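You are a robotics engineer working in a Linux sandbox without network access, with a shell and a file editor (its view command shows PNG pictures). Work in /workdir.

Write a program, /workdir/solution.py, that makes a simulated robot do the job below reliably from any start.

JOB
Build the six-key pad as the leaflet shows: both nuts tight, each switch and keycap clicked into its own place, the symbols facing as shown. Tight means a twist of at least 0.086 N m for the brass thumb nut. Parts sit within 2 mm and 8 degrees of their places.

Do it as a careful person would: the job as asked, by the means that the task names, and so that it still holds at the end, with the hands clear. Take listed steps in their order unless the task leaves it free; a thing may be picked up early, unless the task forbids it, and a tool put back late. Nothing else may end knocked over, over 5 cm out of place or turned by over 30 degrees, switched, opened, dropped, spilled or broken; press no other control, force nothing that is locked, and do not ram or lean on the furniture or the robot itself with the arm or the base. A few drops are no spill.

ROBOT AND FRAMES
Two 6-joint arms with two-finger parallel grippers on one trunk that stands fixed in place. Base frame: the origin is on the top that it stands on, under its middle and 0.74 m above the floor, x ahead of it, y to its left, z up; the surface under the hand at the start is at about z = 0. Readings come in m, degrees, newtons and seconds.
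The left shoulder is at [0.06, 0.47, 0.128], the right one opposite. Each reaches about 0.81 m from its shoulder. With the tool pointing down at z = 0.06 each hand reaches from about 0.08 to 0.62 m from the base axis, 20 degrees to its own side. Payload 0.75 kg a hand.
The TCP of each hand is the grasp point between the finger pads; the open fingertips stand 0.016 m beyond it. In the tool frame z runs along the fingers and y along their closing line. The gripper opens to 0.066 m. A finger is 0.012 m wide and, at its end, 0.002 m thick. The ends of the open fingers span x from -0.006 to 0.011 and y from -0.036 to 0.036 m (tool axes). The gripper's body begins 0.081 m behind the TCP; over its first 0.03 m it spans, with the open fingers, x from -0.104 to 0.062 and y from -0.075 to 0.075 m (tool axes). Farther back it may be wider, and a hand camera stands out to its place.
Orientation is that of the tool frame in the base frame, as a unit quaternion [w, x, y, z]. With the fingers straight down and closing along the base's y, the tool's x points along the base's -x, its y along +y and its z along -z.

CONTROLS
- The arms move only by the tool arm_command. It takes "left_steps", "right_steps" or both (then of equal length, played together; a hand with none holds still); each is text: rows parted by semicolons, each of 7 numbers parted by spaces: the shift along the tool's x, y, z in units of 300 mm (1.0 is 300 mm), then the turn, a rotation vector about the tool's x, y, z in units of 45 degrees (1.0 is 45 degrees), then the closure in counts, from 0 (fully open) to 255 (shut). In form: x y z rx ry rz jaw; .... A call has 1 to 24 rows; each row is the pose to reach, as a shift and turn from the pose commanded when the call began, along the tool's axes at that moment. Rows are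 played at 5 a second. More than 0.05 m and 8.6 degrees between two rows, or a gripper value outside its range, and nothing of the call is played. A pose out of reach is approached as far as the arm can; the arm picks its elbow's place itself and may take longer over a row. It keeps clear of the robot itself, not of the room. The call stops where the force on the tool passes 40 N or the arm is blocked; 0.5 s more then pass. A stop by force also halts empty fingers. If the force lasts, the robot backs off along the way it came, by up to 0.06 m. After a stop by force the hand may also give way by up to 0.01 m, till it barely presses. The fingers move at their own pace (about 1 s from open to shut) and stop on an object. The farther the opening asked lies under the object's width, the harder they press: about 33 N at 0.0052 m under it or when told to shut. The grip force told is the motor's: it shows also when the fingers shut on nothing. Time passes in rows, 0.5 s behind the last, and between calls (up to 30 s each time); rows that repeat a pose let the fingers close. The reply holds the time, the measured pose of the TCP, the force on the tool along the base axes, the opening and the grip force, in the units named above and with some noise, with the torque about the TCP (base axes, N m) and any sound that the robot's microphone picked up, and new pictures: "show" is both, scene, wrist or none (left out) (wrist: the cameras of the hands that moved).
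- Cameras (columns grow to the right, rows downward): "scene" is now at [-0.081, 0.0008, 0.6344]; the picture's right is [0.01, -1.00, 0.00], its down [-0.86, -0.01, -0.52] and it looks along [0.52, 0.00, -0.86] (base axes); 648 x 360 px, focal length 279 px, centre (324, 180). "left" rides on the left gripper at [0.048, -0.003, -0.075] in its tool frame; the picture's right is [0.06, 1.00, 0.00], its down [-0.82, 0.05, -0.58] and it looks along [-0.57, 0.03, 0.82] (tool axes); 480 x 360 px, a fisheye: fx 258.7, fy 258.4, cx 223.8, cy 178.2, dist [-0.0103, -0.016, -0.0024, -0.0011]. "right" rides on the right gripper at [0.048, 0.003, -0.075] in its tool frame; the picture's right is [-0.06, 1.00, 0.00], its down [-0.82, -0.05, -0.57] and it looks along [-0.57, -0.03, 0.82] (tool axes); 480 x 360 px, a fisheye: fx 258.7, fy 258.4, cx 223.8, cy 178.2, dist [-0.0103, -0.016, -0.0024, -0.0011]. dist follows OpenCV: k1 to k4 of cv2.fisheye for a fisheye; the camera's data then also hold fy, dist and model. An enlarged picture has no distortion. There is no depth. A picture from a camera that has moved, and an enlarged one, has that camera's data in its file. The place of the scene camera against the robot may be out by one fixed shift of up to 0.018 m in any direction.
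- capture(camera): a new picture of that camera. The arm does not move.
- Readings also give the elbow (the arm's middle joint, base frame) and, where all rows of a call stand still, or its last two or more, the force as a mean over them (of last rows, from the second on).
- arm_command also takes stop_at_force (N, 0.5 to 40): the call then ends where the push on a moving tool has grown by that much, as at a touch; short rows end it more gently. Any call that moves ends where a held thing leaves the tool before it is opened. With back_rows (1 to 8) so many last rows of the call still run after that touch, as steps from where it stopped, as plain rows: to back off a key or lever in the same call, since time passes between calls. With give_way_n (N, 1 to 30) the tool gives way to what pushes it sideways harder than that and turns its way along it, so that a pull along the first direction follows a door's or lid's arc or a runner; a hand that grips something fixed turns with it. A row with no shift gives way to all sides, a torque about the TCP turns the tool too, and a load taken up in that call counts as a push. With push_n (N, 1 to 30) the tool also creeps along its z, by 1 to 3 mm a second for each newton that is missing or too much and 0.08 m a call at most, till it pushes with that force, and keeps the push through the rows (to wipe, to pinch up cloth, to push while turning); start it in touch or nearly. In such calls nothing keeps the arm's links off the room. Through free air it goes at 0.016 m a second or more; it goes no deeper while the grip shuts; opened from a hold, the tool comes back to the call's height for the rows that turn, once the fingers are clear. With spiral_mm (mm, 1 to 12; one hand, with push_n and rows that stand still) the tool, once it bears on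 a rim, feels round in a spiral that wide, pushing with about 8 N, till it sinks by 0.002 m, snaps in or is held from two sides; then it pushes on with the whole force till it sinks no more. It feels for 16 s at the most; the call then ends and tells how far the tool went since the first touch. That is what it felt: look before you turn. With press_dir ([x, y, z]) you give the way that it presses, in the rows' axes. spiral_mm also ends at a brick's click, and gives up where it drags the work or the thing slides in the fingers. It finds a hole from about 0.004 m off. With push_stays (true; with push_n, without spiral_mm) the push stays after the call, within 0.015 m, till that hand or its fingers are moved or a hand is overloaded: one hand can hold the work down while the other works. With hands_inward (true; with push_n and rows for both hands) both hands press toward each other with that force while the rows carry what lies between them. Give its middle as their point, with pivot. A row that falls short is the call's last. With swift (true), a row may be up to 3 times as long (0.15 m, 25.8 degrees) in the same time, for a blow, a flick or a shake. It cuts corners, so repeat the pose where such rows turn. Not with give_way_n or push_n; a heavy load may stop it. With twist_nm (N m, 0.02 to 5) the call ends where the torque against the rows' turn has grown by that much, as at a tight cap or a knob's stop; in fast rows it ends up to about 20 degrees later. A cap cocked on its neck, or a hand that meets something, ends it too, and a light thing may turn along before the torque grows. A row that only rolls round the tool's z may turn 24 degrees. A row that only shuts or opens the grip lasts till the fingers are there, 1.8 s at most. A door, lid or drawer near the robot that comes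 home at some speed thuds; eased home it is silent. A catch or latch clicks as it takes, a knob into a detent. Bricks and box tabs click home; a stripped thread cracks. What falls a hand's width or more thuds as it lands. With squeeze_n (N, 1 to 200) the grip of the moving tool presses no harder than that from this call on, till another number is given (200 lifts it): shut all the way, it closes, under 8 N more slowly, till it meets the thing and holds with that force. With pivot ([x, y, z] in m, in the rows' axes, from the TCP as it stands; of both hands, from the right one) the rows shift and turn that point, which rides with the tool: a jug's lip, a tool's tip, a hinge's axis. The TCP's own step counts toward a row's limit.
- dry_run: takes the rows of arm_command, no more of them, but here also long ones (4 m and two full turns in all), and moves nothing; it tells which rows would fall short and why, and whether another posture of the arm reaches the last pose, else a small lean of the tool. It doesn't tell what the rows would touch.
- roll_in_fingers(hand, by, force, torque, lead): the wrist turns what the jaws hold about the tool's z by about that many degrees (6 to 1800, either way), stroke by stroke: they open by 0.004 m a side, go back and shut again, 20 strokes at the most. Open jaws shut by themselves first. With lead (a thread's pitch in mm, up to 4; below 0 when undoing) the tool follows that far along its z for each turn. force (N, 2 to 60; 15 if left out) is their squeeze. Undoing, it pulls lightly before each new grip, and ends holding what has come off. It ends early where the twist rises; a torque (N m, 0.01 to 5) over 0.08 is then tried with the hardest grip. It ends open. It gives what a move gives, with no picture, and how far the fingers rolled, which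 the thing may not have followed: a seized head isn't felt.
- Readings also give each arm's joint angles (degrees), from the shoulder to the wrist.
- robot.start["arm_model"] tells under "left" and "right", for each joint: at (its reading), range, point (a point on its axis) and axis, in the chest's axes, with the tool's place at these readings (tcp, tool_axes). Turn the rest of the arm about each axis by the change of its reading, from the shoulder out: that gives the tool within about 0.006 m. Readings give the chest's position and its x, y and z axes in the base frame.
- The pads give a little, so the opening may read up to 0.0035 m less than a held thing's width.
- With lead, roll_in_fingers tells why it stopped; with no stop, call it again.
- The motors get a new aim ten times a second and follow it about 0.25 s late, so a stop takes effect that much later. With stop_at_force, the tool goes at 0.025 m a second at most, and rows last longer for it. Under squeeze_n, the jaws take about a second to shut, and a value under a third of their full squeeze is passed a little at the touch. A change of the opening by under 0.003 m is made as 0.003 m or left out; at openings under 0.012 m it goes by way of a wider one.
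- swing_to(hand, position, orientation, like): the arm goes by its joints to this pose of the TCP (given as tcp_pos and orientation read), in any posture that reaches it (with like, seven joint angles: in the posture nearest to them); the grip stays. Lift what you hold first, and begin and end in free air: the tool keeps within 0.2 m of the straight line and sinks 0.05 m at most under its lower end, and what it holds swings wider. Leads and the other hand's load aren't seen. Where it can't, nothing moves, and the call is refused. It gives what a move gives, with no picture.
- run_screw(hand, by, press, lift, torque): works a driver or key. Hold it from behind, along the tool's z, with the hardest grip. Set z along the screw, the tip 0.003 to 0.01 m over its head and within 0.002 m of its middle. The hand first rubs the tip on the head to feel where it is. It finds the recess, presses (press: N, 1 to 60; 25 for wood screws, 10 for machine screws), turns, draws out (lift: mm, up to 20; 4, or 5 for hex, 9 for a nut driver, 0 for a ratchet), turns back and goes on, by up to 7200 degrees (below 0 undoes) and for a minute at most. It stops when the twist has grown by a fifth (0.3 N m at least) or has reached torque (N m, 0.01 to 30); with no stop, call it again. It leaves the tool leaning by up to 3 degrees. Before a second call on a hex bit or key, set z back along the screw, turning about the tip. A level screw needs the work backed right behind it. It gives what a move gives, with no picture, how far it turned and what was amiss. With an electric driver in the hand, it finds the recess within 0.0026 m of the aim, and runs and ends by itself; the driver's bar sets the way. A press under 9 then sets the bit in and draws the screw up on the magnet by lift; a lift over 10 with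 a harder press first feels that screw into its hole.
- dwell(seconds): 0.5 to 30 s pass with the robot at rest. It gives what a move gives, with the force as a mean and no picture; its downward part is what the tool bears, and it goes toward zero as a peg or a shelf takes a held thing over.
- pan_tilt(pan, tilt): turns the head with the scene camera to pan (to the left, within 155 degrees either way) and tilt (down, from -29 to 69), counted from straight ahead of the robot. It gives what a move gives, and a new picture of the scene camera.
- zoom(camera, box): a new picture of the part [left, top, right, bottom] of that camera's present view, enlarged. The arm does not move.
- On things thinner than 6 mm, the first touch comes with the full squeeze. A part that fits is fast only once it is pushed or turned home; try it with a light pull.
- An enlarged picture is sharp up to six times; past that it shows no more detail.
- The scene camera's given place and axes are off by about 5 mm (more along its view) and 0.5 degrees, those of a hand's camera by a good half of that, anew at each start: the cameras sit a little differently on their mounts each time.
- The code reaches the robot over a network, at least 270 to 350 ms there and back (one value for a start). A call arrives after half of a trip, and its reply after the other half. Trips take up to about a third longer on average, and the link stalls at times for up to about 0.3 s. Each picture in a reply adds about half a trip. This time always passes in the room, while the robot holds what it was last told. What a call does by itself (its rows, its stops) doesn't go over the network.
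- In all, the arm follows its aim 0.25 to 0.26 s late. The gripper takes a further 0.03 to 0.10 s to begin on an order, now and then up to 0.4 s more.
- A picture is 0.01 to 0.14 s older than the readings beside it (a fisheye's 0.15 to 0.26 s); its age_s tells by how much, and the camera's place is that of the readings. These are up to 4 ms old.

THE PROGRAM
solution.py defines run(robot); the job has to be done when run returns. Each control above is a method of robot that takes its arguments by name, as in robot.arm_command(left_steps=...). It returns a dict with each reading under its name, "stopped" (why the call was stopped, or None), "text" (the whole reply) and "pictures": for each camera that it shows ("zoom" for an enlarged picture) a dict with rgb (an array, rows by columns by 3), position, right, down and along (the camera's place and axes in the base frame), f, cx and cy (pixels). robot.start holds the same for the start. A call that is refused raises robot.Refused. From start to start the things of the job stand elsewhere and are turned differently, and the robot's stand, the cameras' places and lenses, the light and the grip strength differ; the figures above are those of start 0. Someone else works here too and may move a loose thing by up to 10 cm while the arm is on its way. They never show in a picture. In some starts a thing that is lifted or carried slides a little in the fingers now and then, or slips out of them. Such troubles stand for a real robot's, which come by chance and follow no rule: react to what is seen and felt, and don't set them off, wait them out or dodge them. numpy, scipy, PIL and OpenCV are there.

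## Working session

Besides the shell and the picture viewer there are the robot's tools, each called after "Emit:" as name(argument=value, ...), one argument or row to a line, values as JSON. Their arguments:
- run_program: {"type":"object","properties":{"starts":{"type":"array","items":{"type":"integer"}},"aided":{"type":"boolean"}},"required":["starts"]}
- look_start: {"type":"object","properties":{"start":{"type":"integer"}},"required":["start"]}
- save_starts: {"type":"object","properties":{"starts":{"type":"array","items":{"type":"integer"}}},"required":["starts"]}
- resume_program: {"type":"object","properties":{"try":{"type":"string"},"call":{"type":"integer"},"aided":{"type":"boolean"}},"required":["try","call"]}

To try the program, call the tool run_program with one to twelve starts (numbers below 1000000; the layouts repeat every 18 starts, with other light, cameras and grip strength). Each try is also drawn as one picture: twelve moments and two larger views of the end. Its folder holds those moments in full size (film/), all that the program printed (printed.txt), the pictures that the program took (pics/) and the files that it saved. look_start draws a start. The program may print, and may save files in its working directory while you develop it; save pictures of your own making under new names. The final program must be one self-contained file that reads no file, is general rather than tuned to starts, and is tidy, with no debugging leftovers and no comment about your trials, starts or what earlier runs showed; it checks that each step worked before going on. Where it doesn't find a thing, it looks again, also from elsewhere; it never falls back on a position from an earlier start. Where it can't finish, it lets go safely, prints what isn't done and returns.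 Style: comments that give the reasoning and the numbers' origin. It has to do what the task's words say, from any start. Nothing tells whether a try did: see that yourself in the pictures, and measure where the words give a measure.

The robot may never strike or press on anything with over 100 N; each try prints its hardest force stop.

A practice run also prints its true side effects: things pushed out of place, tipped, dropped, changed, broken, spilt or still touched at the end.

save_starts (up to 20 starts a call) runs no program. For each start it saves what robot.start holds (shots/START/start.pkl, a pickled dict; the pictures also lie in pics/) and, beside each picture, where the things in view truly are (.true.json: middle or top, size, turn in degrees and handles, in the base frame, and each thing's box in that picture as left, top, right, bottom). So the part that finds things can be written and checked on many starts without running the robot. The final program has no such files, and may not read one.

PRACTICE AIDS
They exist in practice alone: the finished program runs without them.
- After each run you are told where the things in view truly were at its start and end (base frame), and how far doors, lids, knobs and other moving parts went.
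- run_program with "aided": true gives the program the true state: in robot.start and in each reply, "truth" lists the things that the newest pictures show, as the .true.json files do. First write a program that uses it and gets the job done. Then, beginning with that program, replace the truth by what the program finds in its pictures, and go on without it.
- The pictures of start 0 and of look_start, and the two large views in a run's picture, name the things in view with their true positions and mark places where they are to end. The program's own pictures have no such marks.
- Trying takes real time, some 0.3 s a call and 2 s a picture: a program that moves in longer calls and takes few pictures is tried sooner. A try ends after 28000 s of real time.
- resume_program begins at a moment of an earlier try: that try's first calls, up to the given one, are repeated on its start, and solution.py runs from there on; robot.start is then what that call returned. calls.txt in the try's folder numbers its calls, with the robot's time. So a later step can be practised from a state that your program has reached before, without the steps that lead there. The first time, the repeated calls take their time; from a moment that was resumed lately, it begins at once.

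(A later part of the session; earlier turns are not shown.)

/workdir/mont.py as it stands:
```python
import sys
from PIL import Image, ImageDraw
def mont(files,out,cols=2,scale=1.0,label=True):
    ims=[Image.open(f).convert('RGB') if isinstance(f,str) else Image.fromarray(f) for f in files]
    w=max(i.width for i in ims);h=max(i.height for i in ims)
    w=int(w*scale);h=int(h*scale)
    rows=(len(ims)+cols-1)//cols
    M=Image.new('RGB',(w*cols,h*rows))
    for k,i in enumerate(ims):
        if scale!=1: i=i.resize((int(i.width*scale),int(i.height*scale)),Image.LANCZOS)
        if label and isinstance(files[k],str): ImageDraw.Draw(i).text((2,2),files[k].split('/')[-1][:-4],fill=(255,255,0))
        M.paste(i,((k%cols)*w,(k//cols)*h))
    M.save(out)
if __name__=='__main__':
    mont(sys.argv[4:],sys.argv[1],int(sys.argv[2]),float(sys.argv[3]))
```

Emit:
run_program(
  starts=[105,107,110],
  aided=true,
)

```text
start 105: the program ran to its end; ended at 2455 s after 1331 calls; force stops 0; side effects: none; picture: runs/034_start105/film.png
truly, at the start (base frame, m): keypad base middle [0.265, 0.011, 0.016], turned -88.0 degrees; keypad circuit board middle [0.36, 0.226, 0.016], turned -91.0 degrees; switch plate middle [0.348, -0.218, 0.017], turned -89.0 degrees; brass thumb nut middle [0.435, -0.025, 0.006], turned 0.0 degrees; brass thumb nut middle [0.355, -0.023, 0.006], turned 155.0 degrees; red key switch middle [0.169, 0.346, 0.008], turned -101.0 degrees; yellow key switch middle [0.19, 0.146, 0.008], turned -99.0 degrees; blue key switch middle [0.341, 0.387, 0.008], turned 75.0 degrees; brown key switch middle [0.179, -0.024, 0.008], turned 49.0 degrees; green key switch middle [0.371, 0.08, 0.008], turned 54.0 degrees; purple key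 switch middle [0.416, 0.201, 0.008], turned -38.0 degrees; white keycap middle [0.225, -0.154, 0.006], turned 2.0 degrees; teal keycap middle [0.17, -0.273, 0.006], turned -116.0 degrees; grey keycap middle [0.207, -0.227, 0.006], turned -130.0 degrees; orange keycap middle [0.388, -0.095, 0.006], turned -50.0 degrees; black keycap middle [0.132, 0.075, 0.006], turned 134.0 degrees
truly, at the end (base frame, m): keypad base middle [0.257, 0.007, 0.016], turned -95.0 degrees; keypad circuit board middle [0.266, 0.007, 0.021], turned -95.0 degrees; switch plate middle [0.257, 0.006, 0.023], turned -95.0 degrees; brass thumb nut middle [0.25, -0.068, 0.032], turned 163.0 degrees; brass thumb nut middle [0.264, 0.082, 0.032], turned -126.0 degrees; red key switch middle [0.089, 0.129, 0.009], turned -60.0 degrees; yellow key switch middle [0.19, 0.146, 0.008], turned -99.0 degrees; blue key switch middle [0.341, 0.387, 0.008], turned 75.0 degrees; brown key switch middle [0.179, -0.024, 0.008], turned 49.0 degrees; green key switch middle [0.371, 0.08, 0.008], turned 54.0 degrees; purple key switch middle [0.416, 0.201, 0.008], turned -38.0 degrees; white keycap middle [0.225, -0.154, 0.006], turned 2.0 degrees; teal keycap middle [0.17, -0.273, 0.006], turned -116.0 degrees; grey keycap middle [0.207, -0.227, 0.006], turned -130.0 degrees; orange keycap middle [0.388, -0.095, 0.006], turned -50.0 degrees; black keycap middle [0.132, 0.075, 0.006], turned 134.0 degrees
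1078s The red switch: it is not home.
1250s The red switch: it does not show between the fingers.
1498s The red switch: it does not go in.
1770s The red switch: it does not go in.
1981s The red switch: it does not go in.
2173s The red switch: it is not home.
2418s The red switch: it does not go in.
2447s Giving up: the red switch cannot be fitted.
2447s Not fitted: red switch, yellow switch, blue switch, brown switch, green switch, purple switch, white keycap, teal keycap, grey keycap, orange keycap, 
sim 2447 s, real 4720 s, cpu 156 s, calls 1331

start 107: the program ran to its end; ended at 1053 s after 601 calls; force stops 0; side effects: none; picture: runs/034_start107/film.png
truly, at the start (base frame, m): keypad base middle [0.294, -0.076, 0.016], turned -83.0 degrees; keypad circuit board middle [0.367, 0.155, 0.016], turned -90.0 degrees; switch plate middle [0.376, -0.325, 0.017], turned -96.0 degrees; brass thumb nut middle [0.209, -0.096, 0.006], turned 59.0 degrees; brass thumb nut middle [0.152, -0.271, 0.006], turned 170.0 degrees; red key switch middle [0.438, -0.03, 0.008], turned -152.0 degrees; yellow key switch middle [0.426, 0.242, 0.008], turned -19.0 degrees; blue key switch middle [0.457, 0.17, 0.008], turned 165.0 degrees; brown key switch middle [0.421, 0.068, 0.008], turned 169.0 degrees; green key switch middle [0.308, 0.063, 0.008], turned 35.0 degrees; purple key switch middle [0.416, -0.08, 0.008], turned -10.0 degrees; white keycap middle [0.194, -0.139, 0.006], turned 54.0 degrees; teal keycap middle [0.17, -0.202, 0.006], turned -18.0 degrees; grey keycap middle [0.214, -0.219, 0.006], turned -28.0 degrees; orange keycap middle [0.381, -0.001, 0.006], turned 67.0 degrees; black keycap middle [0.447, -0.339, 0.006], turned -39.0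 degrees
truly, at the end (base frame, m): keypad base middle [0.292, -0.048, 0.016], turned -81.0 degrees; keypad circuit board middle [0.301, -0.047, 0.021], turned -81.0 degrees; switch plate middle [0.292, -0.048, 0.023], turned -81.0 degrees; brass thumb nut middle [0.303, -0.122, 0.032], turned -180.0 degrees; brass thumb nut middle [0.28, 0.026, 0.032], turned -39.0 degrees; red key switch middle [0.438, -0.03, 0.008], turned -152.0 degrees; yellow key switch middle [0.426, 0.242, 0.008], turned -19.0 degrees; blue key switch middle [0.457, 0.17, 0.008], turned 165.0 degrees; brown key switch middle [0.421, 0.068, 0.008], turned 169.0 degrees; green key switch middle [0.308, 0.063, 0.008], turned 35.0 degrees; purple key switch middle [0.416, -0.08, 0.008], turned -10.0 degrees; white keycap middle [0.194, -0.139, 0.006], turned 54.0 degrees; teal keycap middle [0.17, -0.202, 0.006], turned -18.0 degrees; grey keycap middle [0.214, -0.219, 0.006], turned -28.0 degrees; orange keycap middle [0.381, -0.001, 0.006], turned 67.0 degrees; black keycap middle [0.447, -0.339, 0.006], turned -39.0 degrees
805s The right thumb nut: the pad is not where it was last seen.
847s The right thumb nut: it is not where it was last seen.
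888s The right thumb nut: a straight move leaves the arm's reach.
927s The right thumb nut: neither hand can get at it.
957s The right thumb nut: neither hand can get at it.
996s The right thumb nut: neither hand can get at it.
1034s The right thumb nut: it is not where it was last seen.
1043s Giving up: the right thumb nut cannot be fitted.
1043s Not fitted: right thumb nut, red switch, yellow switch, blue switch, brown switch, green switch, purple switch, white keycap, teal keycap, grey keycap
sim 1043 s, real 1713 s, cpu 135 s, calls 601

start 110: the program ran to its end; ended at 453 s after 272 calls; force stops 0; side effects: none; picture: runs/034_start110/film.png
truly, at the start (base frame, m): keypad base middle [0.247, 0.011, 0.016], turned 89.0 degrees; keypad circuit board middle [0.37, 0.26, 0.015], turned -87.0 degrees; switch plate middle [0.286, -0.201, 0.003], turned -70.0 degrees; brass thumb nut middle [0.111, -0.059, 0.006], turned 51.0 degrees; brass thumb nut middle [0.437, 0.181, 0.006], turned -150.0 degrees; red key switch middle [0.289, 0.147, 0.008], turned 81.0 degrees; yellow key switch middle [0.386, 0.111, 0.008], turned -95.0 degrees; blue key switch middle [0.153, -0.028, 0.008], turned 13.0 degrees; brown key switch middle [0.413, 0.044, 0.008], turned -81.0 degrees; green key switch middle [0.438, 0.272, 0.008], turned -149.0 degrees; purple key switch middle [0.18, 0.146, 0.008], turned 174.0 degrees; white keycap middle [0.069, -0.099, 0.006], turned -162.0 degrees; teal keycap middle [0.342, 0.0, 0.006], turned -73.0 degrees; grey keycap middle [0.136, -0.313, 0.006], turned -126.0 degrees; orange keycap middle [0.159, 0.107, 0.006], turned 69.0 degrees; black keycap middle [0.412, -0.286, 0.006], turned 6.0 degrees
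truly, at the end (base frame, m): keypad base middle [0.247, 0.011, 0.016], turned 89.0 degrees; keypad circuit board middle [0.238, 0.012, 0.021], turned 89.0 degrees; switch plate middle [0.247, 0.012, 0.023], turned -91.0 degrees; brass thumb nut middle [0.111, -0.059, 0.006], turned 51.0 degrees; brass thumb nut middle [0.437, 0.181, 0.006], turned -150.0 degrees; red key switch middle [0.289, 0.147, 0.008], turned 81.0 degrees; yellow key switch middle [0.386, 0.111, 0.008], turned -95.0 degrees; blue key switch middle [0.153, -0.028, 0.008], turned 13.0 degrees; brown key switch middle [0.413, 0.044, 0.008], turned -81.0 degrees; green key switch middle [0.438, 0.272, 0.008], turned -149.0 degrees; purple key switch middle [0.18, 0.146, 0.008], turned 174.0 degrees; white keycap middle [0.069, -0.099, 0.006], turned -162.0 degrees; teal keycap middle [0.342, 0.0, 0.006], turned -73.0 degrees; grey keycap middle [0.136, -0.313, 0.006], turned -126.0 degrees; orange keycap middle [0.159, 0.107, 0.006], turned 69.0 degrees; black keycap middle [0.412, -0.286, 0.006], turned 6.0 degrees
234s The switch plate: it is not where it was last seen.
299s The switch plate: stopped in row 3 (right hand): the held thing left the tool; the commanded pose is now the measured one.
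354s The switch plate: neither hand can get at it.
376s The switch plate: neither hand can get at it.
397s The switch plate: neither hand can get at it.
417s The switch plate: neither hand can get at it.
438s The switch plate: neither hand can get at it.
444s Giving up: the switch plate cannot be fitted.
444s Not fitted: switch plate, left thumb nut, right thumb nut, red switch, yellow switch, blue switch, brown switch, green switch, purple switch, white ke
sim 444 s, real 462 s, cpu 97 s, calls 272
```

```bash
cd /workdir; cd runs/034_start105; cut -c1-150 trace.txt | grep -v "travel\|cal " | awk '/===== left thumb/{p=0} /===== circuit/{p=1} p' | head -70; echo ......; cut -c1-150 trace.txt | grep -v "travel\|cal " | awk '/===== left thumb/{p=1} /===== red/{p=0} p' | grep "both\|seated\|stroke\|=====\|settle"
```

```text
[  80  140.4] ===== circuit board cpu 29
[  80  140.4]   grasp left seat 1.1 open 44 [ 0.  0. -1.]
[  83  163.8]   loose ov1 0.95/322 [-0.64 -1.57  1.06 -0.17  0.02 -0.02] at [352.84 228.06  13.95] tilt 0
[  83  163.8]   grasp left seat 1.1 open 44 [ 0.  0. -1.]
[  86  168.2]   loose ov2 0.94/347 [ 0.14 -0.02  0.13 -0.18  0.02  0.04] at [352.82 227.92  14.08] tilt 0
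[  89  173.3]     creep [-0.14  0.24 -0.75] yaw 0.07 [-0.07  0.09 -0.38  0.6  -0.26  0.24 -0.13  0.13]
[  90  174.8]     creep [-0.43 -0.19 -0.49] yaw -0.07 [-0.07  0.09 -0.45  0.6  -0.26  0.24 -0.13  0.13]
[  90  174.8]   settle [-0.2  -0.42  0.5   0.23  0.14 -0.07]
[  91  176.0]   closed F[-0.9, 1.2, 0.6] Tz0.02 gap30.9
[  94  179.2]   held ov3 0.97/337 [-0.54  0.16  0.11  0.5  -0.13  0.21] gap 30.9
[  97  185.3]     held ov4 0.94/334 [-0.02 -0.   -0.02  0.06 -0.02 -0.02] gap 30.9
[  98  185.3]     pad ov5 1.00/176 [ 0.07  0.4   0.05 -0.02 -0.01 -0.03]
[  98  185.3]   both [-0.28 -1.34 27.86  0.14 -0.14 -0.17] aside 1.60 h 28.06 F[-0.3, -0.7, 1.3] Tz-0.01 gap30.9
[ 101  189.9]     held ov6 0.95/333 [ 0.03  0.01  0.07 -0.1   0.05  0.01] gap 30.9
[ 102  189.9]     pad ov7 1.00/176 [ 0.24 -0.25  0.16 -0.01  0.01  0.02]
[ 102  189.9]   both [-0.51  0.73 16.13 -0.11  0.03 -0.12] aside 1.02 h 16.19 F[0.1, -1.7, 1.8] Tz-0.01 gap30.9
[ 103  193.1]     creep [ 0.49  0.77 -1.65] yaw 0.12 [-0.07  0.16 -0.5   0.69 -0.49  0.34 -0.13  0.36]
[ 104  194.5]     creep [ 0.06 -0.15 -1.07] yaw -0.29 [-0.07  0.15 -0.66  0.69 -0.42  0.34 -0.13  0.07]
[ 105  196.0]     creep [-0.44  0.98 -2.47] yaw -0.09 [-0.07  0.15 -0.72  0.69 -0.42 -0.07 -0.21  0.07]
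[ 106  197.5]     creep [-0.31  0.83 -1.93] yaw 0.00 [-0.07  0.15 -0.88  0.69 -0.52 -0.06 -0.2   0.07]
[ 107  199.0]     creep [ 0.15 -1.05  1.91] yaw 0.14 [-0.07  0.15 -1.    0.69  0.08 -0.06 -0.2   0.07]
[ 108  200.6]     creep [-0.07 -0.97 -1.41] yaw -0.11 [-0.09  0.15 -1.    0.37  0.07  0.22 -0.2  -0.02]
[ 109  202.1]     creep [ 0.72 -0.87  0.92] yaw -0.13 [-0.08  0.15 -1.03  0.37  0.08  0.46 -0.36 -0.02]
[ 110  203.5]     creep [ 0.19 -0.84  0.96] yaw 0.13 [-0.08  0.13 -0.99  0.36  0.08  0.57 -0.26 -0.02]
[ 111  205.0]     creep [0.27 0.35 0.05] yaw 0.20 [-0.12  0.13 -0.99  0.42  0.07  0.47 -0.26  0.09]
[ 112  206.4]     creep [-0.66 -0.02 -0.23] yaw -0.29 [-0.12  0.06 -0.99  0.43  0.01  0.47 -0.26 -0.27]
[ 113  207.9]     creep [-0.26 -0.78 -0.25] yaw 0.15 [-0.15  0.06 -0.99  0.43 -0.03  0.47 -0.12 -0.27]
[ 114  209.3]     creep [-0.53  1.18 -0.04] yaw 0.23 [-0.06  0.06 -0.88  0.42 -0.03  0.24 -0.12  0.12]
[ 114  209.3]   settle [ 1.2  -0.5   0.05  0.33  0.27  0.23]
[ 115  211.4]   creep [0.23 0.82 0.82] yaw -0.26 [-0.06  0.06 -0.87  0.62 -0.23  0.24 -0.12 -0.16]
[ 116  211.4]     held ov8 0.94/330 [ 0.   -0.01 -0.01  0.19 -0.2  -0.08] gap 30.9
[ 117  211.4]     pad ov9 0.99/186 [-0.54  0.04 -0.11 -0.02 -0.   -0.03]
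[ 117  211.4]   both [-0.27  0.22  8.08 -0.2   0.53  0.21] aside 0.58 h 8.80 F[-1.4, 2.5, 0.6] Tz0.00 gap30.9
[ 123  220.6]     pad ov10 1.00/265 [ 0.03  0.07 -0.2  -0.02  0.    0.1 ]
[ 124  220.6]   seated circuit board ov11 0.95/309 [-0.63 -0.29 -0.35 -0.11 -0.12  0.16] aside 0.82 h -0.18
[ 124  220.6] ===== switch plate cpu 35
[ 124  220.6]   grasp right seat 0.1 open 44 [0.  0.  1.2]
[ 128  233.8]   loose ov12 1.00/366 [-1.38  0.67 -0.87  0.32  0.16 -0.19] at [ 349.48 -216.68   13.95] tilt 0
[ 128  233.8]   grasp right seat 0.1 open 44 [0.  0.  1.2]
[ 131  237.9]   loose ov13 1.00/404 [ 0.04  0.12 -0.23  0.08  0.02  0.1 ] at [ 349.37 -216.64   13.72] tilt 0
[ 134  242.9]     creep [-0.07  0.69  0.43] yaw -0.03 [-0.2   0.07 -0.38  0.66 -0.23  0.29 -0.13  0.13]
[ 135  244.4]     creep [-0.68 -0.33 -0.02] yaw -0.06 [-0.22  0.07 -0.38  0.74 -0.23  0.16 -0.13  0.13]
[ 136  245.8]     creep [-0.28 -1.34 -1.41] yaw 0.07 [-0.11  0.07 -0.38  0.61 -0.36  0.16 -0.13  0.13]
[ 137  247.2]     creep [-0.06 -0.86 -0.81] yaw 0.05 [-0.11  0.17 -0.5   0.61 -0.36  0.16 -0.13  0.13]
[ 138  248.7]     creep [ 0.39 -0.09 -0.06] yaw 0.02 [-0.11  0.22 -0.53  0.61 -0.33  0.16 -0.13  0.13]
[ 138  248.7]   settle [ 0.1  -0.38  0.06 -0.1  -0.03  0.02]
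[ 139  250.5]   closed F[1.4, 1.2, 0.2] Tz0.01 gap31.6
[ 142  253.5]   held ov14 0.97/393 [-0.57 -0.09 -0.08 -0.17 -0.01 -0.04] gap 31.6
[ 145  259.6]     held ov15 0.99/392 [ 0.    0.   -0.    0.26 -0.03  0.  ] gap 31.6
[ 146  259.6]     pad ov16 1.00/196 [ 0.47  0.24  0.02 -0.02  0.01 -0.03]
[ 146  259.6]   both [-1.18 -0.38 26.71  0.06  0.37  0.14] aside 1.32 h 27.21 F[-0.3, 0.0, 0.1] Tz-0.04 gap31.6
[ 149  264.3]     held ov17 1.00/392 [-0.01 -0.   -0.02  0.13  0.06 -0.  ] gap 31.6
[ 150  264.3]     pad ov18 1.00/197 [-0.26 -0.09  0.09 -0.03  0.01  0.01]
[ 150  264.3]   both [ 0.36 -0.24 14.43  0.07  0.15  0.19] aside 0.63 h 14.63 F[-0.8, 1.0, 1.8] Tz0.00 gap31.6
[ 151  267.6]     creep [-0.88 -1.11 -1.83] yaw 0.14 [-0.08  0.07 -0.52  0.99 -0.54  0.25 -0.13  0.06]
[ 152  269.0]     creep [-0.66 -0.86 -1.04] yaw 0.15 [-0.11  0.07 -0.58  0.99 -0.62  0.25 -0.3   0.06]
[ 153  270.5]     creep [-0.09  0.26  0.48] yaw -0.35 [-0.13  0.07 -0.58  0.99 -0.62  0.25  0.02  0.06]
[ 154  271.9]     creep [-0.22 -0.6  -1.23] yaw -0.08 [-0.16  0.07 -0.58  0.85 -0.62  0.26  0.02  0.09]
[ 155  273.4]     creep [0.51 0.93 0.98] yaw 0.23 [-0.16  0.07 -0.69  0.85 -0.23  0.26  0.02 -0.13]
[ 156  274.9]     creep [-0.32  0.42 -0.35] yaw -0.11 [-0.16  0.1  -0.63  0.85 -0.23  0.08  0.21 -0.13]
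[ 157  276.4]     creep [ 1.24 -0.39 -0.13] yaw -0.30 [-0.01  0.1  -0.66  0.85 -0.23  0.12  0.21  0.33]
[ 158  277.8]     creep [ 0.67 -0.41 -0.06] yaw 0.26 [-0.01  0.13 -0.65  0.85 -0.23  0.09  0.21  0.07]
[ 159  279.2]     creep [ 0.24 -0.44  0.89] yaw 0.23 [-0.01  0.18 -0.65  0.85 -0.02  0.09  0.03  0.07]
[ 160  280.7]     creep [-0.49  1.55  1.02] yaw -0.10 [-0.01  0.02 -0.65  1.05 -0.19  0.09 -0.05  0.07]
[ 161  282.1]     creep [-0.64  0.89  0.72] yaw -0.09 [-0.12  0.02 -0.68  1.05 -0.19  0.27 -0.05  0.07]
[ 162  283.6]     creep [-0.75 -0.87 -2.08] yaw -0.02 [-0.15  0.02 -0.68  0.88 -0.19  0.16 -0.05  0.07]
[ 162  283.6]   settle [ 0.83  0.78  2.08 -0.2   0.4  -0.02]
[ 163  285.6]   creep [-0.44 -0.56 -2.19] yaw -0.10 [-0.17  0.02 -0.67  0.56 -0.05  0.15 -0.05  0.07]
[ 164  285.6]     held ov19 0.99/389 [ 0.04  0.01  0.01  0.02 -0.63 -0.  ] gap 31.6
[ 165  285.6]     pad ov20 0.99/209 [ 0.41 -0.23 -0.09 -0.03  0.02  0.06]
......
[ 172  294.1] ===== left thumb nut cpu 40
[ 189  329.4]   settle [-0.19 -0.43  0.7   0.2   0.24 -0.22]
[ 198  344.4]   both [ 0.98  2.25 20.67  0.33 -0.44 -0.22] aside 2.48 h 20.74 F[1.1, -0.9, 1.3] Tz0.02 gap16.8
[ 202  348.9]   both [ 0.08  0.92  9.23  0.1  -0.07  0.44] aside 0.96 h 9.24 F[0.8, -1.2, 1.6] Tz0.04 gap16.8
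[ 203  352.1]   settle [-0.07 -0.25  0.37 -0.02 -0.3   0.16]
[ 208  357.0]   both [-0.18  0.14  4.29  0.47 -0.13  0.44] aside 0.28 h 4.34 F[0.7, -1.9, 11.3] Tz0.00 gap15.8
[ 213  368.4]   stroke 330 15 False spin 165 F[0.7, -2.7, 8.8] Tz-0.03 gap15.8
[ 220  376.7]   seated left thumb nut ov33 0.79/268 [-0.12  0.18  3.51  0.64  0.08  0.43] aside 0.27 h 3.58
[ 226  387.4]   settle [ 0.54 -0.25 -0.59 -0.23  0.17 -0.  ]
[ 231  397.4]   stroke 330 15 False spin 165 F[-0.5, 0.2, 6.9] Tz0.01 gap15.8
[ 238  405.9]   seated left thumb nut ov35 0.80/267 [-0.17  0.17  2.83  0.67 -0.06 -0.03] aside 0.24 h 2.89
[ 246  419.3]   settle [ 1.28  0.5  -0.92 -0.27 -0.1  -0.16]
[ 252  430.5]   stroke 330 15 False spin 165 F[1.2, -1.1, 5.4] Tz0.01 gap15.8
[ 259  439.0]   seated left thumb nut ov37 0.82/266 [-0.27  0.08  2.14  0.67 -0.05  0.32] aside 0.32 h 2.20
[ 262  444.9]   settle [ 0.46  0.04 -0.06 -0.17  0.01  0.1 ]
[ 268  456.0]   stroke 330 15 False spin 165 F[1.9, -1.9, 6.7] Tz-0.02 gap15.8
[ 275  464.6]   seated left thumb nut ov39 0.82/263 [-0.17 -0.02  1.52  0.24 -0.28  0.49] aside 0.22 h 1.56
[ 276  467.7]   settle [ 0.32 -0.24  0.76 -0.07 -0.33  0.03]
[ 282  487.6]   stroke 330 5 False spin 165 F[1.6, -1.3, 11.6] Tz0.00 gap15.8
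[ 289  496.1]   seated left thumb nut ov41 0.84/262 [-0.07 -0.01  1.12  0.12 -0.34  0.21] aside 0.09 h 1.16
[ 292  502.3]   settle [-0.31  0.42 -0.42 -0.11 -0.15 -0.04]
[ 298  522.0]   stroke 330 5 False spin 165 F[0.1, 1.7, 9.2] Tz-0.01 gap15.8
[ 305  530.5]   seated left thumb nut ov43 0.82/259 [-0.01  0.01  0.51  0.13 -0.39  0.35] aside 0.06 h 0.55
[ 306  533.6]   settle [-0.28 -0.07  0.71 -0.13 -0.28 -0.05]
[ 312  554.1]   stroke 330 5 False spin 164 F[1.0, -3.3, 7.8] Tz0.10 gap15.8
[ 319  562.5]   seated left thumb nut ov45 0.80/261 [ 0.12  0.03  0.13  0.01 -0.61  0.21] aside 0.15 h 0.19
[ 321  567.0]   settle [-0.1   0.12  0.93 -0.31 -0.25 -0.02]
[ 324  571.9]   stroke 330 5 True spin -144 F[-0.9, 0.9, 0.1] Tz-0.11 gap15.8
[ 331  577.8]   seated left thumb nut ov47 0.86/260 [-0.07  0.05 -0.13  0.58 -0.21  0.47] aside 0.15 h -0.06
[ 338  589.6]   settle [-0.16  0.55 -0.34 -0.33  0.09  0.12]
[ 341  594.4]   stroke 330 5 True spin -142 F[1.1, -0.4, -1.8] Tz-0.14 gap15.8
[ 347  599.7]   seated left thumb nut ov49 0.81/255 [ 0.19  0.02 -0.21  0.44 -0.09  0.2 ] aside 0.21 h -0.17
[ 347  599.7] ===== right thumb nut cpu 54
[ 366  639.2]   settle [-0.48 -1.24 -0.42  0.03 -0.01 -0.12]
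[ 375  654.7]   both [ 0.16  2.78 20.27  0.38  0.4   0.36] aside 2.82 h 20.34 F[0.9, 1.9, 1.7] Tz0.02 gap17.0
[ 379  659.2]   both [ 1.25  1.86  9.65 -0.03 -0.23 -0.28] aside 2.27 h 9.67 F[1.0, 0.8, 1.7] Tz0.00 gap17.0
[ 384  668.1]   settle [-0.11  0.19  0.39 -0.17 -0.48 -0.37]
[ 389  673.0]   both [-0.36  0.09  3.98 -0.07 -0.1  -0.29] aside 0.40 h 3.99 F[0.9, 3.3, 9.9] Tz-0.02 gap17.0
[ 394  684.4]   stroke 331 15 False spin 164 F[-1.6, -0.6, 10.8] Tz-0.03 gap17.0
[ 401  692.9]   seated right thumb nut ov60 0.83/269 [-0.31  0.11  3.39  0.2  -0.16  0.28] aside 0.36 h 3.42
[ 406  701.7]   settle [-0.28  0.35  0.23  0.37 -1.17  0.05]
[ 411  711.8]   stroke 329 15 False spin 164 F[-0.5, -0.1, 10.3] Tz-0.02 gap15.8
[ 418  720.3]   seated right thumb nut ov62 0.85/269 [-0.35  0.01  2.69 -0.15  0.18 -0.4 ] aside 0.39 h 2.72
[ 421  725.7]   settle [-0.29 -0.46  0.02 -0.34 -0.21  0.03]
[ 426  735.9]   stroke 329 15 False spin 164 F[-3.0, -3.4, 8.7] Tz0.01 gap15.8
[ 433  744.3]   seated right thumb nut ov64 0.84/268 [-0.36  0.03  2.25 -0.34  0.1   0.45] aside 0.40 h 2.29
[ 441  757.6]   settle [ 0.13 -0.26  0.62 -0.25 -0.59 -0.09]
[ 446  767.7]   stroke 330 15 False spin 164 F[0.8, 0.6, 8.6] Tz0.02 gap15.8
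[ 453  776.0]   seated right thumb nut ov66 0.84/267 [-0.39  0.04  1.59 -0.33  0.18  0.32] aside 0.42 h 1.64
[ 458  784.5]   settle [ 0.19 -0.42 -0.64  0.08 -0.02 -0.04]
[ 463  803.0]   stroke 330 5 False spin 164 F[-0.8, 0.5, 7.7] Tz0.02 gap15.8
[ 470  811.5]   seated right thumb nut ov68 0.85/266 [-0.37 -0.01  0.88 -0.35  0.18  0.43] aside 0.41 h 0.92
[ 478  824.5]   settle [-0.15  0.09 -0.03 -0.13 -0.48  0.03]
[ 483  843.1]   stroke 330 5 False spin 165 F[-1.4, -2.4, 7.0] Tz-0.01 gap15.8
[ 490  851.4]   seated right thumb nut ov70 0.84/264 [-0.35  0.05  0.4  -0.19  0.13 -0.28] aside 0.38 h 0.42
[ 498  864.6]   settle [-0.13 -0.19  0.4  -0.15 -0.93  0.37]
[ 503  884.3]   stroke 329 5 True spin 122 F[-1.5, -2.1, 2.1] Tz-0.23 gap15.3
[ 511  893.6]   seated right thumb nut ov72 0.93/206 [-1.    0.19 -0.35  0.12  0.11  0.18] aside 1.04 h -0.33
[ 513  898.9]   settle [-0.19  0.01  0.07  0.11 -0.21  0.04]
[ 516  906.2]   stroke 328 5 True spin -116 F[0.9, 2.3, 0.4] Tz-0.08 gap15.0
[ 522  911.6]   seated right thumb nut ov74 0.83/232 [-0.15  0.39 -0.29  0.15 -0.16  0.12] aside 0.43 h -0.26
```

```bash
cd /workdir/runs/034_start105; cut -c1-150 trace.txt | grep -v "travel\|cal " | awk '/===== red/{p=1} p' | grep -v "creep" | head -190
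```

```text
[ 522  911.6] ===== red switch cpu 68
[ 522  911.6]   grasp left roll 0.4 open 27 [ 1.87  0.   -0.12]
[ 528  932.3]   loose ov75 0.95/266 [-0.12 -1.72  1.03 -1.99 -1.37 -0.4 ] at [169.16 347.48   7.8 ] tilt 100
[ 528  932.3]   grasp left roll 0.6 open 27 [ 1.85  0.   -0.16]
[ 531  936.3]   loose ov76 0.90/321 [ 0.23 -0.13 -0.37  0.05  0.69 -0.27] at [169.11 347.9    7.64] tilt 100
[ 539  948.8]   settle [-0.16 -0.38  0.33  0.11  0.51  0.07]
[ 540  950.0]   closed F[0.7, -2.5, 0.1] Tz0.04 gap14.6
[ 543  953.0]   held ov77 0.75/337 [-0.44  0.09  0.04 -0.32  0.57  0.55] gap 14.6
[ 543  953.0]   spot [100.   140.     7.39] 32.0
[ 547  963.9]   held ov78 0.74/296 [ 0.11 -0.03  0.14  0.01 -1.43 -0.12] gap 14.6
[ 552  972.2]   settle [ 0.94 -1.85  0.22 -0.36  0.05 -0.24]
[ 554  975.5] ===== red switch cpu 71
[ 554  975.5]   grasp left seat 1.0 open 27 [0.  0.  2.5]
[ 557  982.2]   loose ov79 0.87/409 [ 0.53  0.67 -0.05 -0.62  0.49  0.16] at [ 99.76 138.81   7.06] tilt 32
[ 557  982.2]   grasp left seat 1.0 open 27 [0.  0.  2.5]
[ 560  986.0]   loose ov80 0.80/499 [-0.18  0.04  0.09 -0.07  0.36 -0.04] at [ 99.66 138.85   7.23] tilt 33
[ 570 1001.2]   settle [ 0.35  0.26  0.22 -0.23 -0.06  0.37]
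[ 571 1002.5]   closed F[-2.0, 5.7, 2.7] Tz-0.02 gap12.9
[ 574 1005.5]   held ov81 0.76/359 [ 0.37  0.07  0.12  0.24 -0.98  0.14] gap 12.9
[ 577 1012.7]     held ov82 0.74/363 [-0.03 -0.02  0.15 -0.19 -0.02 -0.13] gap 12.9
[ 578 1012.7]     pad ov83 1.00/198 [ 1.48  0.61  0.11  0.   -0.01  0.17]
[ 578 1012.7]   both [-2.29  0.65 21.03  0.   -0.35  0.1 ] aside 2.39 h 21.06 F[0.5, -0.9, 1.7] Tz0.03 gap12.9
[ 581 1017.3]     held ov84 0.74/362 [ 0.02  0.01 -0.07  0.11  0.03 -0.01] gap 12.9
[ 582 1017.3]     pad ov85 1.00/207 [-0.06 -0.18 -0.03  0.   -0.02 -0.09]
[ 582 1017.3]   both [-0.28  0.93 10.28  0.27 -0.21  0.1 ] aside 0.98 h 10.32 F[0.6, -0.4, 2.8] Tz0.02 gap12.9
[ 594 1036.3]   settle [ 1.51 -0.08  1.43 -0.05  0.53 -0.12]
[ 596 1056.2]   * arm_command ['the left tool went since the first touch: [-0.0001, -0.0002, -0.0002]']
[ 598 1057.5]     held ov86 0.76/352 [-0.02  0.21 -0.36  1.11 -0.57  0.52] gap 12.9
[ 599 1057.5]     pad ov87 1.00/219 [ 0.16  0.06 -0.11  0.   -0.04  0.23]
[ 599 1057.5]   both [ 0.44  0.29  2.02  1.45 -0.96 -0.44] aside 0.58 h 2.23 F[0.9, -3.4, 9.8] Tz0.06 gap12.9
[ 600 1060.6]     press (8, 10, 10) F[1.5, -3.4, 10.5] Tz0.00 gap12.9 [-0.08  0.13  0.01]
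[ 601 1062.1]     press (12, 14, 14) F[0.3, -1.6, 14.2] Tz-0.05 gap12.9 [-0.1   0.27 -0.01]
[ 602 1063.5]     press (16, 18, 18) F[-0.5, -1.0, 13.7] Tz-0.03 gap12.9 [-0.1   0.27 -0.01]
[ 603 1064.9]     press (20, 22, 22) F[0.0, -4.3, 18.2] Tz-0.01 gap12.9 [-0.12  0.47 -0.29]
[ 604 1066.4]     press (24, 26, 26) F[0.7, -2.4, 20.0] Tz0.01 gap12.9 [-0.12  0.47 -0.29]
[ 605 1067.8]     press (28, 30, 30) F[-1.2, -0.1, 21.2] Tz0.06 gap12.9 [-0.12  0.48 -0.38]
[ 606 1069.3]     press (32, 34, 34) F[2.4, -4.6, 23.6] Tz0.05 gap13.1 [-0.13  0.5  -0.56]
[ 607 1070.8]     press (36, 38, 38) F[-0.9, -0.6, 23.9] Tz0.00 gap13.1 [-0.23  0.6  -0.74]
[ 608 1072.2]     press (40, 42, 42) F[-1.0, -1.0, 25.3] Tz0.02 gap13.3 [-0.31  0.6  -0.84]
[ 608 1072.2]   click False F[-1.0, -1.0, 25.3] Tz0.02 gap13.3
[ 613 1077.5]     pad ov88 1.00/245 [-0.26  0.02 -0.19  0.01  0.   -0.23]
[ 614 1077.5]   seated red switch ov89 0.81/465 [-0.49 -0.28  2.61 -0.23 -0.81 -0.67] aside 0.64 h 2.70
[ 614 1077.5] PRINT The red switch: it is not home.
[ 614 1077.5] free hands
[ 628 1087.1] survey missing [] base [257.34   9.01   0.     0.03  -0.   -94.39]
[ 628 1087.1] ===== red switch cpu 79
[ 628 1087.1]   grasp left seat 0.7 open 27 [0.  0.  2.5]
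[ 631 1101.0]   loose ov90 0.81/412 [-0.11 -0.06  0.19  0.05 -0.27 -0.32] at [260.37  56.54  28.24] tilt 1
[ 631 1101.0]   grasp left seat 0.7 open 27 [0.  0.  2.5]
[ 632 1101.0]   pad ov91 0.98/285 [-0.07 -0.8  -0.36  0.01  0.01 -0.01]
[ 635 1106.0]   loose ov92 0.79/502 [-0.06  0.3   0.25  0.06  0.43 -0.01] at [260.67  56.58  28.49] tilt 1
[ 639 1112.7]   settle [ 0.31 -0.27  0.06 -0.06  0.24  0.04]
[ 640 1113.9]   closed F[-1.4, 1.5, 2.9] Tz0.00 gap12.9
[ 643 1116.9]   held ov93 0.78/345 [ 1.43 -0.15 -0.86 -1.9  -4.75 -0.58] gap 12.9
[ 646 1120.5]     held ov94 0.73/359 [-0.92  0.18  0.93  2.15  4.26  0.6 ] gap 12.9
[ 647 1120.5]     pad ov95 0.98/202 [ 0.1   0.58 -0.13  0.01 -0.01  0.18]
[ 647 1120.5]   both [-1.06 -0.92 20.86  2.17  4.04  0.42] aside 1.45 h 21.41 F[-2.3, 4.4, -1.0] Tz-0.02 gap12.9
[ 650 1125.2]     held ov96 0.73/360 [ 0.03 -0.01 -0.11  0.02 -0.   -0.06] gap 12.9
[ 651 1125.2]     pad ov97 1.00/205 [ 0.09 -0.19 -0.31  0.   -0.01 -0.1 ]
[ 651 1125.2]   both [ 0.32 -1.08  8.19 -0.13  0.05  0.12] aside 1.14 h 8.20 F[2.5, -6.9, 0.3] Tz0.01 gap12.9
[ 663 1144.2]   settle [-0.55 -0.42 -0.7   0.09 -0.05  0.11]
[ 665 1163.7]   * arm_command ['the left tool went since the first touch: [-0.0003, 0.001, -0.0008]']
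[ 667 1165.1]     held ov98 0.74/364 [-0.05 -0.03  0.6  -0.42 -3.34 -0.12] gap 12.9
[ 668 1165.1]     pad ov99 1.00/212 [ 0.13 -0.05 -0.09  0.   -0.04  0.02]
[ 668 1165.1]   both [ 1.42  0.45  4.49 -0.12 -4.4  -0.56] aside 1.57 h 4.88 F[-2.5, 5.7, 11.0] Tz0.05 gap12.9
[ 672 1170.5]     held ov100 0.72/363 [ 0.02  0.02  0.04  0.03 -0.15  0.01] gap 12.9
[ 673 1170.5]     pad ov101 0.97/202 [-0.19  0.29 -0.14  0.   -0.02  0.03]
[ 673 1170.5]   both [-0.13  0.2   9.27 -0.07 -0.2  -0.1 ] aside 0.25 h 9.30 F[-3.4, 6.5, -1.4] Tz0.00 gap12.9
[ 676 1176.4]   settle [-0.09 -0.02  0.11  0.11  0.27  0.1 ]
[ 678 1196.0]   * arm_command ['the left tool went since the first touch: [0.0004, 0.002, -0.0026]']
[ 680 1197.3]       LOW ov102 0.68/425
[ 680 1197.3]     held ov102 0.68/425 [-1.08 -0.02  2.36 -1.17  3.96 -0.2 ] gap 13.1
[ 681 1197.3]     pad ov103 0.97/206 [-0.26 -0.48 -0.1   0.    0.02 -0.04]
[ 681 1197.3]   both [-1.13 -0.06  4.67 -0.68  3.51  0.52] aside 1.18 h 5.04 F[0.2, 0.3, 11.2] Tz-0.01 gap13.1
[ 685 1203.1]     held ov104 0.76/394 [ 1.26  0.02 -1.96  0.05 -3.01  0.12] gap 13.1
[ 686 1203.1]     pad ov105 1.00/214 [ 0.03  0.25 -0.38  0.01 -0.01  0.09]
[ 686 1203.1]   both [ 1.07 -0.43  5.67  0.09 -2.74  0.09] aside 1.17 h 5.92 F[3.8, -6.9, -1.1] Tz0.00 gap13.1
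[ 699 1223.3]   settle [-0.1   0.07 -0.15 -0.06  0.07 -0.24]
[ 701 1243.1]   * arm_command ['the left tool went since the first touch: [-0.0001, 0.0, -0.0001]']
[ 703 1244.5]       LOW ov106 0.68/426
[ 703 1244.5]     held ov106 0.68/426 [-1.37 -0.01  2.06 -0.31  3.28  0.  ] gap 13.1
[ 704 1244.5]     pad ov107 0.98/202 [ 0.15 -0.05 -0.18  0.    0.02 -0.1 ]
[ 704 1244.5]   both [-1.28  0.01  4.63 -0.15  3.07 -1.31] aside 1.40 h 4.91 F[1.0, -3.1, 6.1] Tz-0.02 gap13.1
[ 708 1250.1]       LOW ov108 NONE
[ 708 1250.1] PRINT The red switch: it does not show between the fingers.
[ 708 1250.1] free hands
[ 709 1253.1]   spot [100.   140.     7.39] 32.0
[ 712 1259.2]   held ov109 0.70/408 [ 0.69 -0.04 -1.08 -0.3  -1.61 -0.19] gap 13.1
[ 715 1264.4]   settle [-0.23  0.62  0.14 -0.21  0.06  0.26]
[ 730 1274.7] survey missing [] base [257.28   9.34   0.     0.03  -0.   -94.34]
[ 730 1274.7] ===== red switch cpu 92
[ 730 1274.7]   grasp left seat 0.9 open 27 [0.  0.  2.5]
[ 733 1288.5]   loose ov110 0.87/408 [ 0.27 -0.57 -0.93  0.2  -0.81  0.33] at [100.19 139.46   7.1 ] tilt 32
[ 733 1288.5]   grasp left seat 1.0 open 27 [0.  0.  2.5]
[ 736 1292.5]   loose ov111 0.89/494 [-0.07  0.17 -0.48  0.54 -0.2   0.1 ] at [100.09 139.52   6.6 ] tilt 31
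[ 739 1297.6]   settle [ 0.44 -0.13  0.24 -0.4   0.07  0.18]
[ 740 1298.8]   closed F[1.0, -0.4, 3.5] Tz-0.10 gap12.9
[ 743 1301.8]   held ov112 0.81/362 [-0.1   0.16  0.1  -0.38  0.58 -0.09] gap 12.9
[ 746 1309.1]     held ov113 0.72/365 [ 0.04 -0.14  0.31 -0.2  -0.33 -0.15] gap 12.9
[ 747 1309.1]     pad ov114 1.00/201 [ 0.4  -0.17  0.11  0.   -0.01  0.03]
[ 747 1309.1]   both [ 0.44  0.71 20.96 -0.11 -0.32 -0.07] aside 0.85 h 20.99 F[0.6, -1.8, 0.8] Tz-0.02 gap12.9
[ 750 1313.7]     held ov115 0.74/370 [-0.03 -0.02  0.08  0.02  0.15  0.06] gap 12.9
[ 751 1313.7]     pad ov116 1.00/204 [ 0.04  0.13  0.08  0.   -0.03 -0.02]
[ 751 1313.7]   both [-0.19  0.66  9.04  0.26 -0.27  0.04] aside 0.69 h 9.08 F[-0.3, -2.1, 3.2] Tz0.02 gap12.9
[ 757 1324.1]   settle [-0.05  0.07 -0.59 -0.3   0.05 -0.18]
[ 759 1343.8]   * arm_command ['the left tool went since the first touch: [-0.0001, -0.0001, -0.0001]']
[ 761 1345.1]     held ov117 0.74/366 [ 0.03 -0.26  0.05 -0.16 -0.21  0.02] gap 12.9
[ 762 1345.1]     pad ov118 1.00/211 [ 0.03 -0.13 -0.24  0.   -0.03  0.14]
[ 762 1345.1]   both [ 0.02  0.08  2.66 -0.03 -0.1  -1.01] aside 0.20 h 2.67 F[-0.6, -3.0, 10.1] Tz0.02 gap12.9
[ 766 1350.5]     held ov119 0.72/383 [-0.01 -0.02  0.05 -0.04 -0.07  0.01] gap 13.1
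[ 767 1350.5]     pad ov120 1.00/216 [-0.55 -0.29 -0.64  0.   -0.   -0.13]
[ 767 1350.5]   both [ 0.43  0.24  7.35 -0.31  0.23 -0.09] aside 0.50 h 7.39 F[0.4, 0.7, -3.8] Tz-0.01 gap13.1
[ 779 1369.7]   settle [ 0.46 -0.4   0.34  0.42  0.62 -0.11]
[ 781 1389.2]   * arm_command ['the left tool went since the first touch: [-0.0001, 0.0001, -0.0001]']
[ 783 1390.6]     held ov121 0.75/390 [ 0.   -0.31  0.08 -0.2  -0.1  -0.2 ] gap 13.1
[ 784 1390.6]     pad ov122 1.00/207 [ 0.73  0.31 -0.05  0.   -0.01 -0.05]
[ 784 1390.6]   both [-0.24  0.04  2.64  0.01 -0.07 -0.22] aside 0.27 h 2.65 F[2.8, -7.2, 9.4] Tz-0.03 gap13.1
[ 788 1395.8]     held ov123 0.74/392 [-0.02  0.    0.05  0.09  0.02  0.06] gap 13.1
[ 789 1395.8]     pad ov124 1.00/217 [-0.52 -0.1  -0.58  0.   -0.02  0.08]
[ 789 1395.8]   both [-0.05 -0.21  7.88 -0.12  0.08  0.14] aside 0.23 h 7.90 F[0.7, -1.0, -2.7] Tz-0.01 gap13.1
[ 797 1409.1]   settle [ 0.15 -0.25 -0.41  0.21  0.41 -0.17]
[ 799 1428.9]   * arm_command ['the left tool went since the first touch: [-0.0003, 0.0001, -0.0015]']
[ 801 1430.2]     held ov125 0.75/400 [ 0.04 -0.29  0.3  -0.31 -0.41 -0.19] gap 13.1
[ 802 1430.2]     pad ov126 1.00/211 [ 0.28 -0.03 -0.23  0.   -0.02 -0.03]
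[ 802 1430.2]   both [ 0.15  0.2   2.73 -0.49  0.34 -0.11] aside 0.26 h 2.80 F[-1.1, 2.0, 10.5] Tz0.10 gap13.1
[ 806 1435.7]     held ov127 0.76/430 [-0.05  0.04 -0.1   0.01  0.29  0.23] gap 13.3
[ 807 1435.7]     pad ov128 0.99/213 [ 0.26  0.43 -0.21  0.   -0.04 -0.06]
[ 807 1435.7]   both [-0.54  0.47  6.96  0.26  0.3   0.13] aside 0.73 h 7.01 F[3.2, -3.6, -1.9] Tz0.05 gap13.3
[ 812 1444.8]   settle [ 0.2  -0.01 -0.13 -0.47  0.26 -0.2 ]
[ 814 1464.5]   * arm_command ['the left tool went since the first touch: [-0.0008, 0.0018, -0.0026]']
[ 816 1465.9]     held ov129 0.77/424 [ 0.02 -0.09  0.61  0.52 -0.59  0.09] gap 13.3
[ 817 1465.9]     pad ov130 1.00/214 [-0.28 -0.19 -0.33  0.01 -0.02  0.01]
[ 817 1465.9]   both [ 0.04  0.15  2.68  0.03 -0.86  0.63] aside 0.22 h 2.75 F[-1.2, -1.4, 11.5] Tz-0.05 gap13.3
[ 821 1471.1]     held ov131 0.76/430 [-0.01 -0.02  0.04  0.01 -0.03  0.02] gap 13.3
[ 822 1471.1]     pad ov132 1.00/216 [-0.29  0.03 -0.11  0.01 -0.02  0.01]
[ 822 1471.1]   both [-0.55  0.69  8.62  0.15  0.09 -0.12] aside 0.90 h 8.64 F[-1.7, 4.2, -1.5] Tz0.03 gap13.3
[ 825 1476.9]   settle [-0.02 -0.13  0.5   0.16  0.45  0.27]
[ 827 1496.6]   * arm_command ['the left tool went since the first touch: [-0.0003, 0.0003, -0.0012]']
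[ 829 1498.0]     held ov133 0.77/433 [ 0.02 -0.09  0.    0.08  0.12 -0.07] gap 13.3
[ 830 1498.0]     pad ov134 1.00/211 [ 0.66  0.1  -0.2   0.   -0.04  0.01]
[ 830 1498.0]   both [ 0.14  0.21  2.72  0.16  0.21 -0.02] aside 0.25 h 2.75 F[-2.2, 4.7, 9.5] Tz0.02 gap13.3
[ 830 1498.0] PRINT The red switch: it does not go in.
[ 830 1498.0] free hands
[ 831 1501.1]   * arm_command ["stopped in row 3 (left hand): the force on the tool changed by as much as was asked; the commanded pose now lies on th
[ 845 1509.5] survey missing [] base [257.61   9.05   0.01   0.03   0.   -94.45]
[ 845 1509.5] ===== red switch cpu 104
[ 845 1509.5]   grasp left seat 0.7 open 27 [0.  0.  2.5]
[ 848 1523.3]   loose ov135 0.83/406 [ 0.13 -0.12  0.01  0.3  -0.38 -0.23] at [260.77  56.53  28.18] tilt 0
[ 848 1523.3]   grasp left seat 0.7 open 27 [0.  0.  2.5]
[ 849 1523.3]   pad ov136 1.00/270 [ 0.17 -0.56 -0.25  0.01  0.    0.05]
[ 852 1528.3]   loose ov137 0.81/501 [-0.19 -0.03  0.48 -0.73  0.07  0.04] at [260.97  56.55  28.66] tilt 0
[ 858 1537.8]   settle [-0.36 -0.03  0.29 -0.13  0.14  0.04]
[ 859 1539.2]   closed F[2.5, -4.4, 0.3] Tz0.02 gap12.9
[ 862 1542.5]   held ov138 0.75/339 [-0.17  1.34 -0.11  5.07  1.55 -0.03] gap 12.9
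[ 865 1546.2]     held ov139 0.74/348 [ 0.04 -0.57 -0.42 -4.55 -0.37 -0.14] gap 12.9
[ 866 1546.2]     pad ov140 0.99/201 [-0.18  0.17 -0.26  0.   -0.    0.01]
[ 866 1546.2]   both [-0.59  0.2  20.36 -0.34  4.17 -0.2 ] aside 0.65 h 20.75 F[-2.9, 6.2, -0.8] Tz0.03 gap12.9
[ 869 1550.7]     held ov141 0.73/349 [-0.    0.    0.01  0.04 -0.06 -0.02] gap 12.9
[ 870 1550.7]     pad ov142 1.00/208 [ 0.3   0.18 -0.25  0.   -0.03  0.06]
[ 870 1550.7]   both [-0.11  0.13  7.51 -0.19  0.02 -0.31] aside 0.21 h 7.53 F[4.3, -6.9, -1.6] Tz-0.02 gap12.9
[ 882 1569.9]   settle [0.04 0.11 0.57 0.47 0.11 0.25]
[ 884 1589.4]   * arm_command ['the left tool went since the first touch: [-0.0017, 0.0024, -0.0028]']
[ 886 1590.8]     held ov143 0.72/356 [ 0.05 -0.15  0.76 -2.22 -1.56  0.02] gap 12.9
[ 887 1590.8]     pad ov144 1.00/215 [-0.41 -0.36 -0.18  0.   -0.03  0.01]
[ 887 1590.8]   both [-0.11  0.09  2.71 -1.24  1.11 -0.85] aside 0.24 h 2.91 F[-3.3, 4.5, 10.5] Tz0.04 gap12.9
[ 891 1596.4]     held ov145 0.72/357 [ 0.02  0.02 -0.08 -0.   -0.04 -0.03] gap 12.9
[ 892 1596.4]     pad ov146 1.00/213 [ 0.2   0.21 -0.22  0.01 -0.03 -0.03]
[ 892 1596.4]   both [ 0.02  0.71  7.6   0.04  0.26 -0.11] aside 0.72 h 7.63 F[3.0, -6.1, -0.8] Tz0.02 gap12.9
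[ 904 1615.4]   settle [ 1.29 -0.79  0.72  0.07  0.47 -0.31]
[ 906 1635.1]   * arm_command ['the left tool went since the first touch: [-0.0001, -0.0004, -0.001]']
[ 908 1636.4]     held ov147 0.75/378 [ 0.02 -0.93  0.4  -0.29 -0.19  0.03] gap 12.9
[ 909 1636.4]     pad ov148 1.00/216 [-0.01 -0.09 -0.14  0.01 -0.02 -0.05]
[ 909 1636.4]   both [ 0.05  0.14  2.73 -0.07 -0.3   0.59] aside 0.22 h 2.76 F[-2.1, -0.8, 13.1] Tz-0.03 gap12.9
[ 913 1641.7]     held ov149 0.72/381 [-0.02  0.01 -0.05  0.02  0.06  0.02] gap 12.9
[ 914 1641.7]     pad ov150 1.00/216 [-0.37 -0.11 -0.96  0.   -0.02  0.14]
[ 914 1641.7]   both [ 0.11  0.3   8.38 -0.12  0.09 -0.5 ] aside 0.38 h 8.40 F[0.6, -1.4, -2.5] Tz0.01 gap12.9
[ 924 1657.8]   settle [-0.2   0.24 -0.21  0.01  0.59 -0.25]
[ 926 1677.3]   * arm_command ['the left tool went since the first touch: [0.0, -0.0001, -0.0001]']
[ 928 1678.7]     held ov151 0.76/390 [ 0.01 -0.16 -0.08 -0.2   0.   -0.15] gap 13.1
[ 929 1678.7]     pad ov152 1.00/212 [ 0.55  0.21 -0.16  0.01 -0.02 -0.15]
[ 929 1678.7]   both [0.16 0.09 2.51 0.23 0.35 0.04] aside 0.19 h 2.56 F[-0.8, 0.8, 5.9] Tz0.01 gap13.1
[ 933 1683.8]     held ov153 0.73/396 [-0.02 -0.05  0.14  0.    0.03  0.03] gap 13.1
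[ 934 1683.8]     pad ov154 1.00/217 [-0.33  0.06 -0.7   0.01 -0.01  0.06]
[ 934 1683.8]   both [ 0.24 -0.29  7.95 -0.26  0.19 -0.03] aside 0.39 h 7.99 F[-0.1, -0.2, -3.6] Tz0.00 gap13.1
[ 946 1703.3]   settle [-0.51 -0.36 -0.25  0.31  0.25  0.14]
[ 948 1723.0]   * arm_command ['the left tool went since the first touch: [0.0, 0.0, -0.0001]']
[ 950 1724.3]     held ov155 0.75/396 [ 0.03 -0.24 -0.03 -0.22 -0.09  0.04] gap 13.1
[ 951 1724.3]     pad ov156 1.00/212 [ 0.57 -0.04 -0.06  0.   -0.04 -0.01]
[ 951 1724.3]   both [ 0.02  0.12  2.51 -0.28 -0.11 -0.51] aside 0.18 h 2.55 F[0.1, -3.7, 8.0] Tz-0.01 gap13.1
[ 955 1729.7]     held ov157 0.74/401 [-0.   -0.02  0.04 -0.01 -0.   -0.01] gap 13.1
```

```bash
cd /workdir/runs/034_start105; grep -n "seated switch plate\|seated circuit" trace.txt | cut -c1-150; ls pics | wc -l; ls pics | sed -n '1,5p;150,160p'; python /workdir/mont.py /workdir/pics/m.png 3 1.3 ov/022.jpg ov/083.jpg ov/088.jpg ov/089.jpg ov/091.jpg ov/117.jpg; grep -n "seated" ../034_start107/trace.txt | head -3 | cut -c1-150
```

```text
74:[ 124  220.6]   seated circuit board ov11 0.95/309 [-0.63 -0.29 -0.35 -0.11 -0.12  0.16] aside 0.82 h -0.18
115:[ 172  294.1]   seated switch plate ov22 1.00/363 [ 0.05 -0.15 -0.27  0.02  0.05  0.02] aside 0.19 h -0.21
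690
000_left.json
000_left.png
000_right.json
000_right.png
000_scene.json
1104_zoom.png
1113_zoom.json
1113_zoom.png
1114_zoom.json
1114_zoom.png
1118_zoom.json
1118_zoom.png
1119_zoom.json
1119_zoom.png
1127_zoom.json
1127_zoom.png
73:[ 120  200.2]   seated circuit board ov11 0.98/330 [-0.42 -0.03 -0.79  0.13 -0.08  0.25] aside 0.58 h -0.67
125:[ 178  285.6]   seated switch plate ov26 1.00/381 [-0.2   0.06 -0.12  0.01 -0.19  0.02] aside 0.22 h 0.13
166:[ 228  367.2]   seated left thumb nut ov37 0.72/270 [ 0.08 -0.26  3.22  0.01  0.18 -0.35] aside 0.31 h 3.23
```

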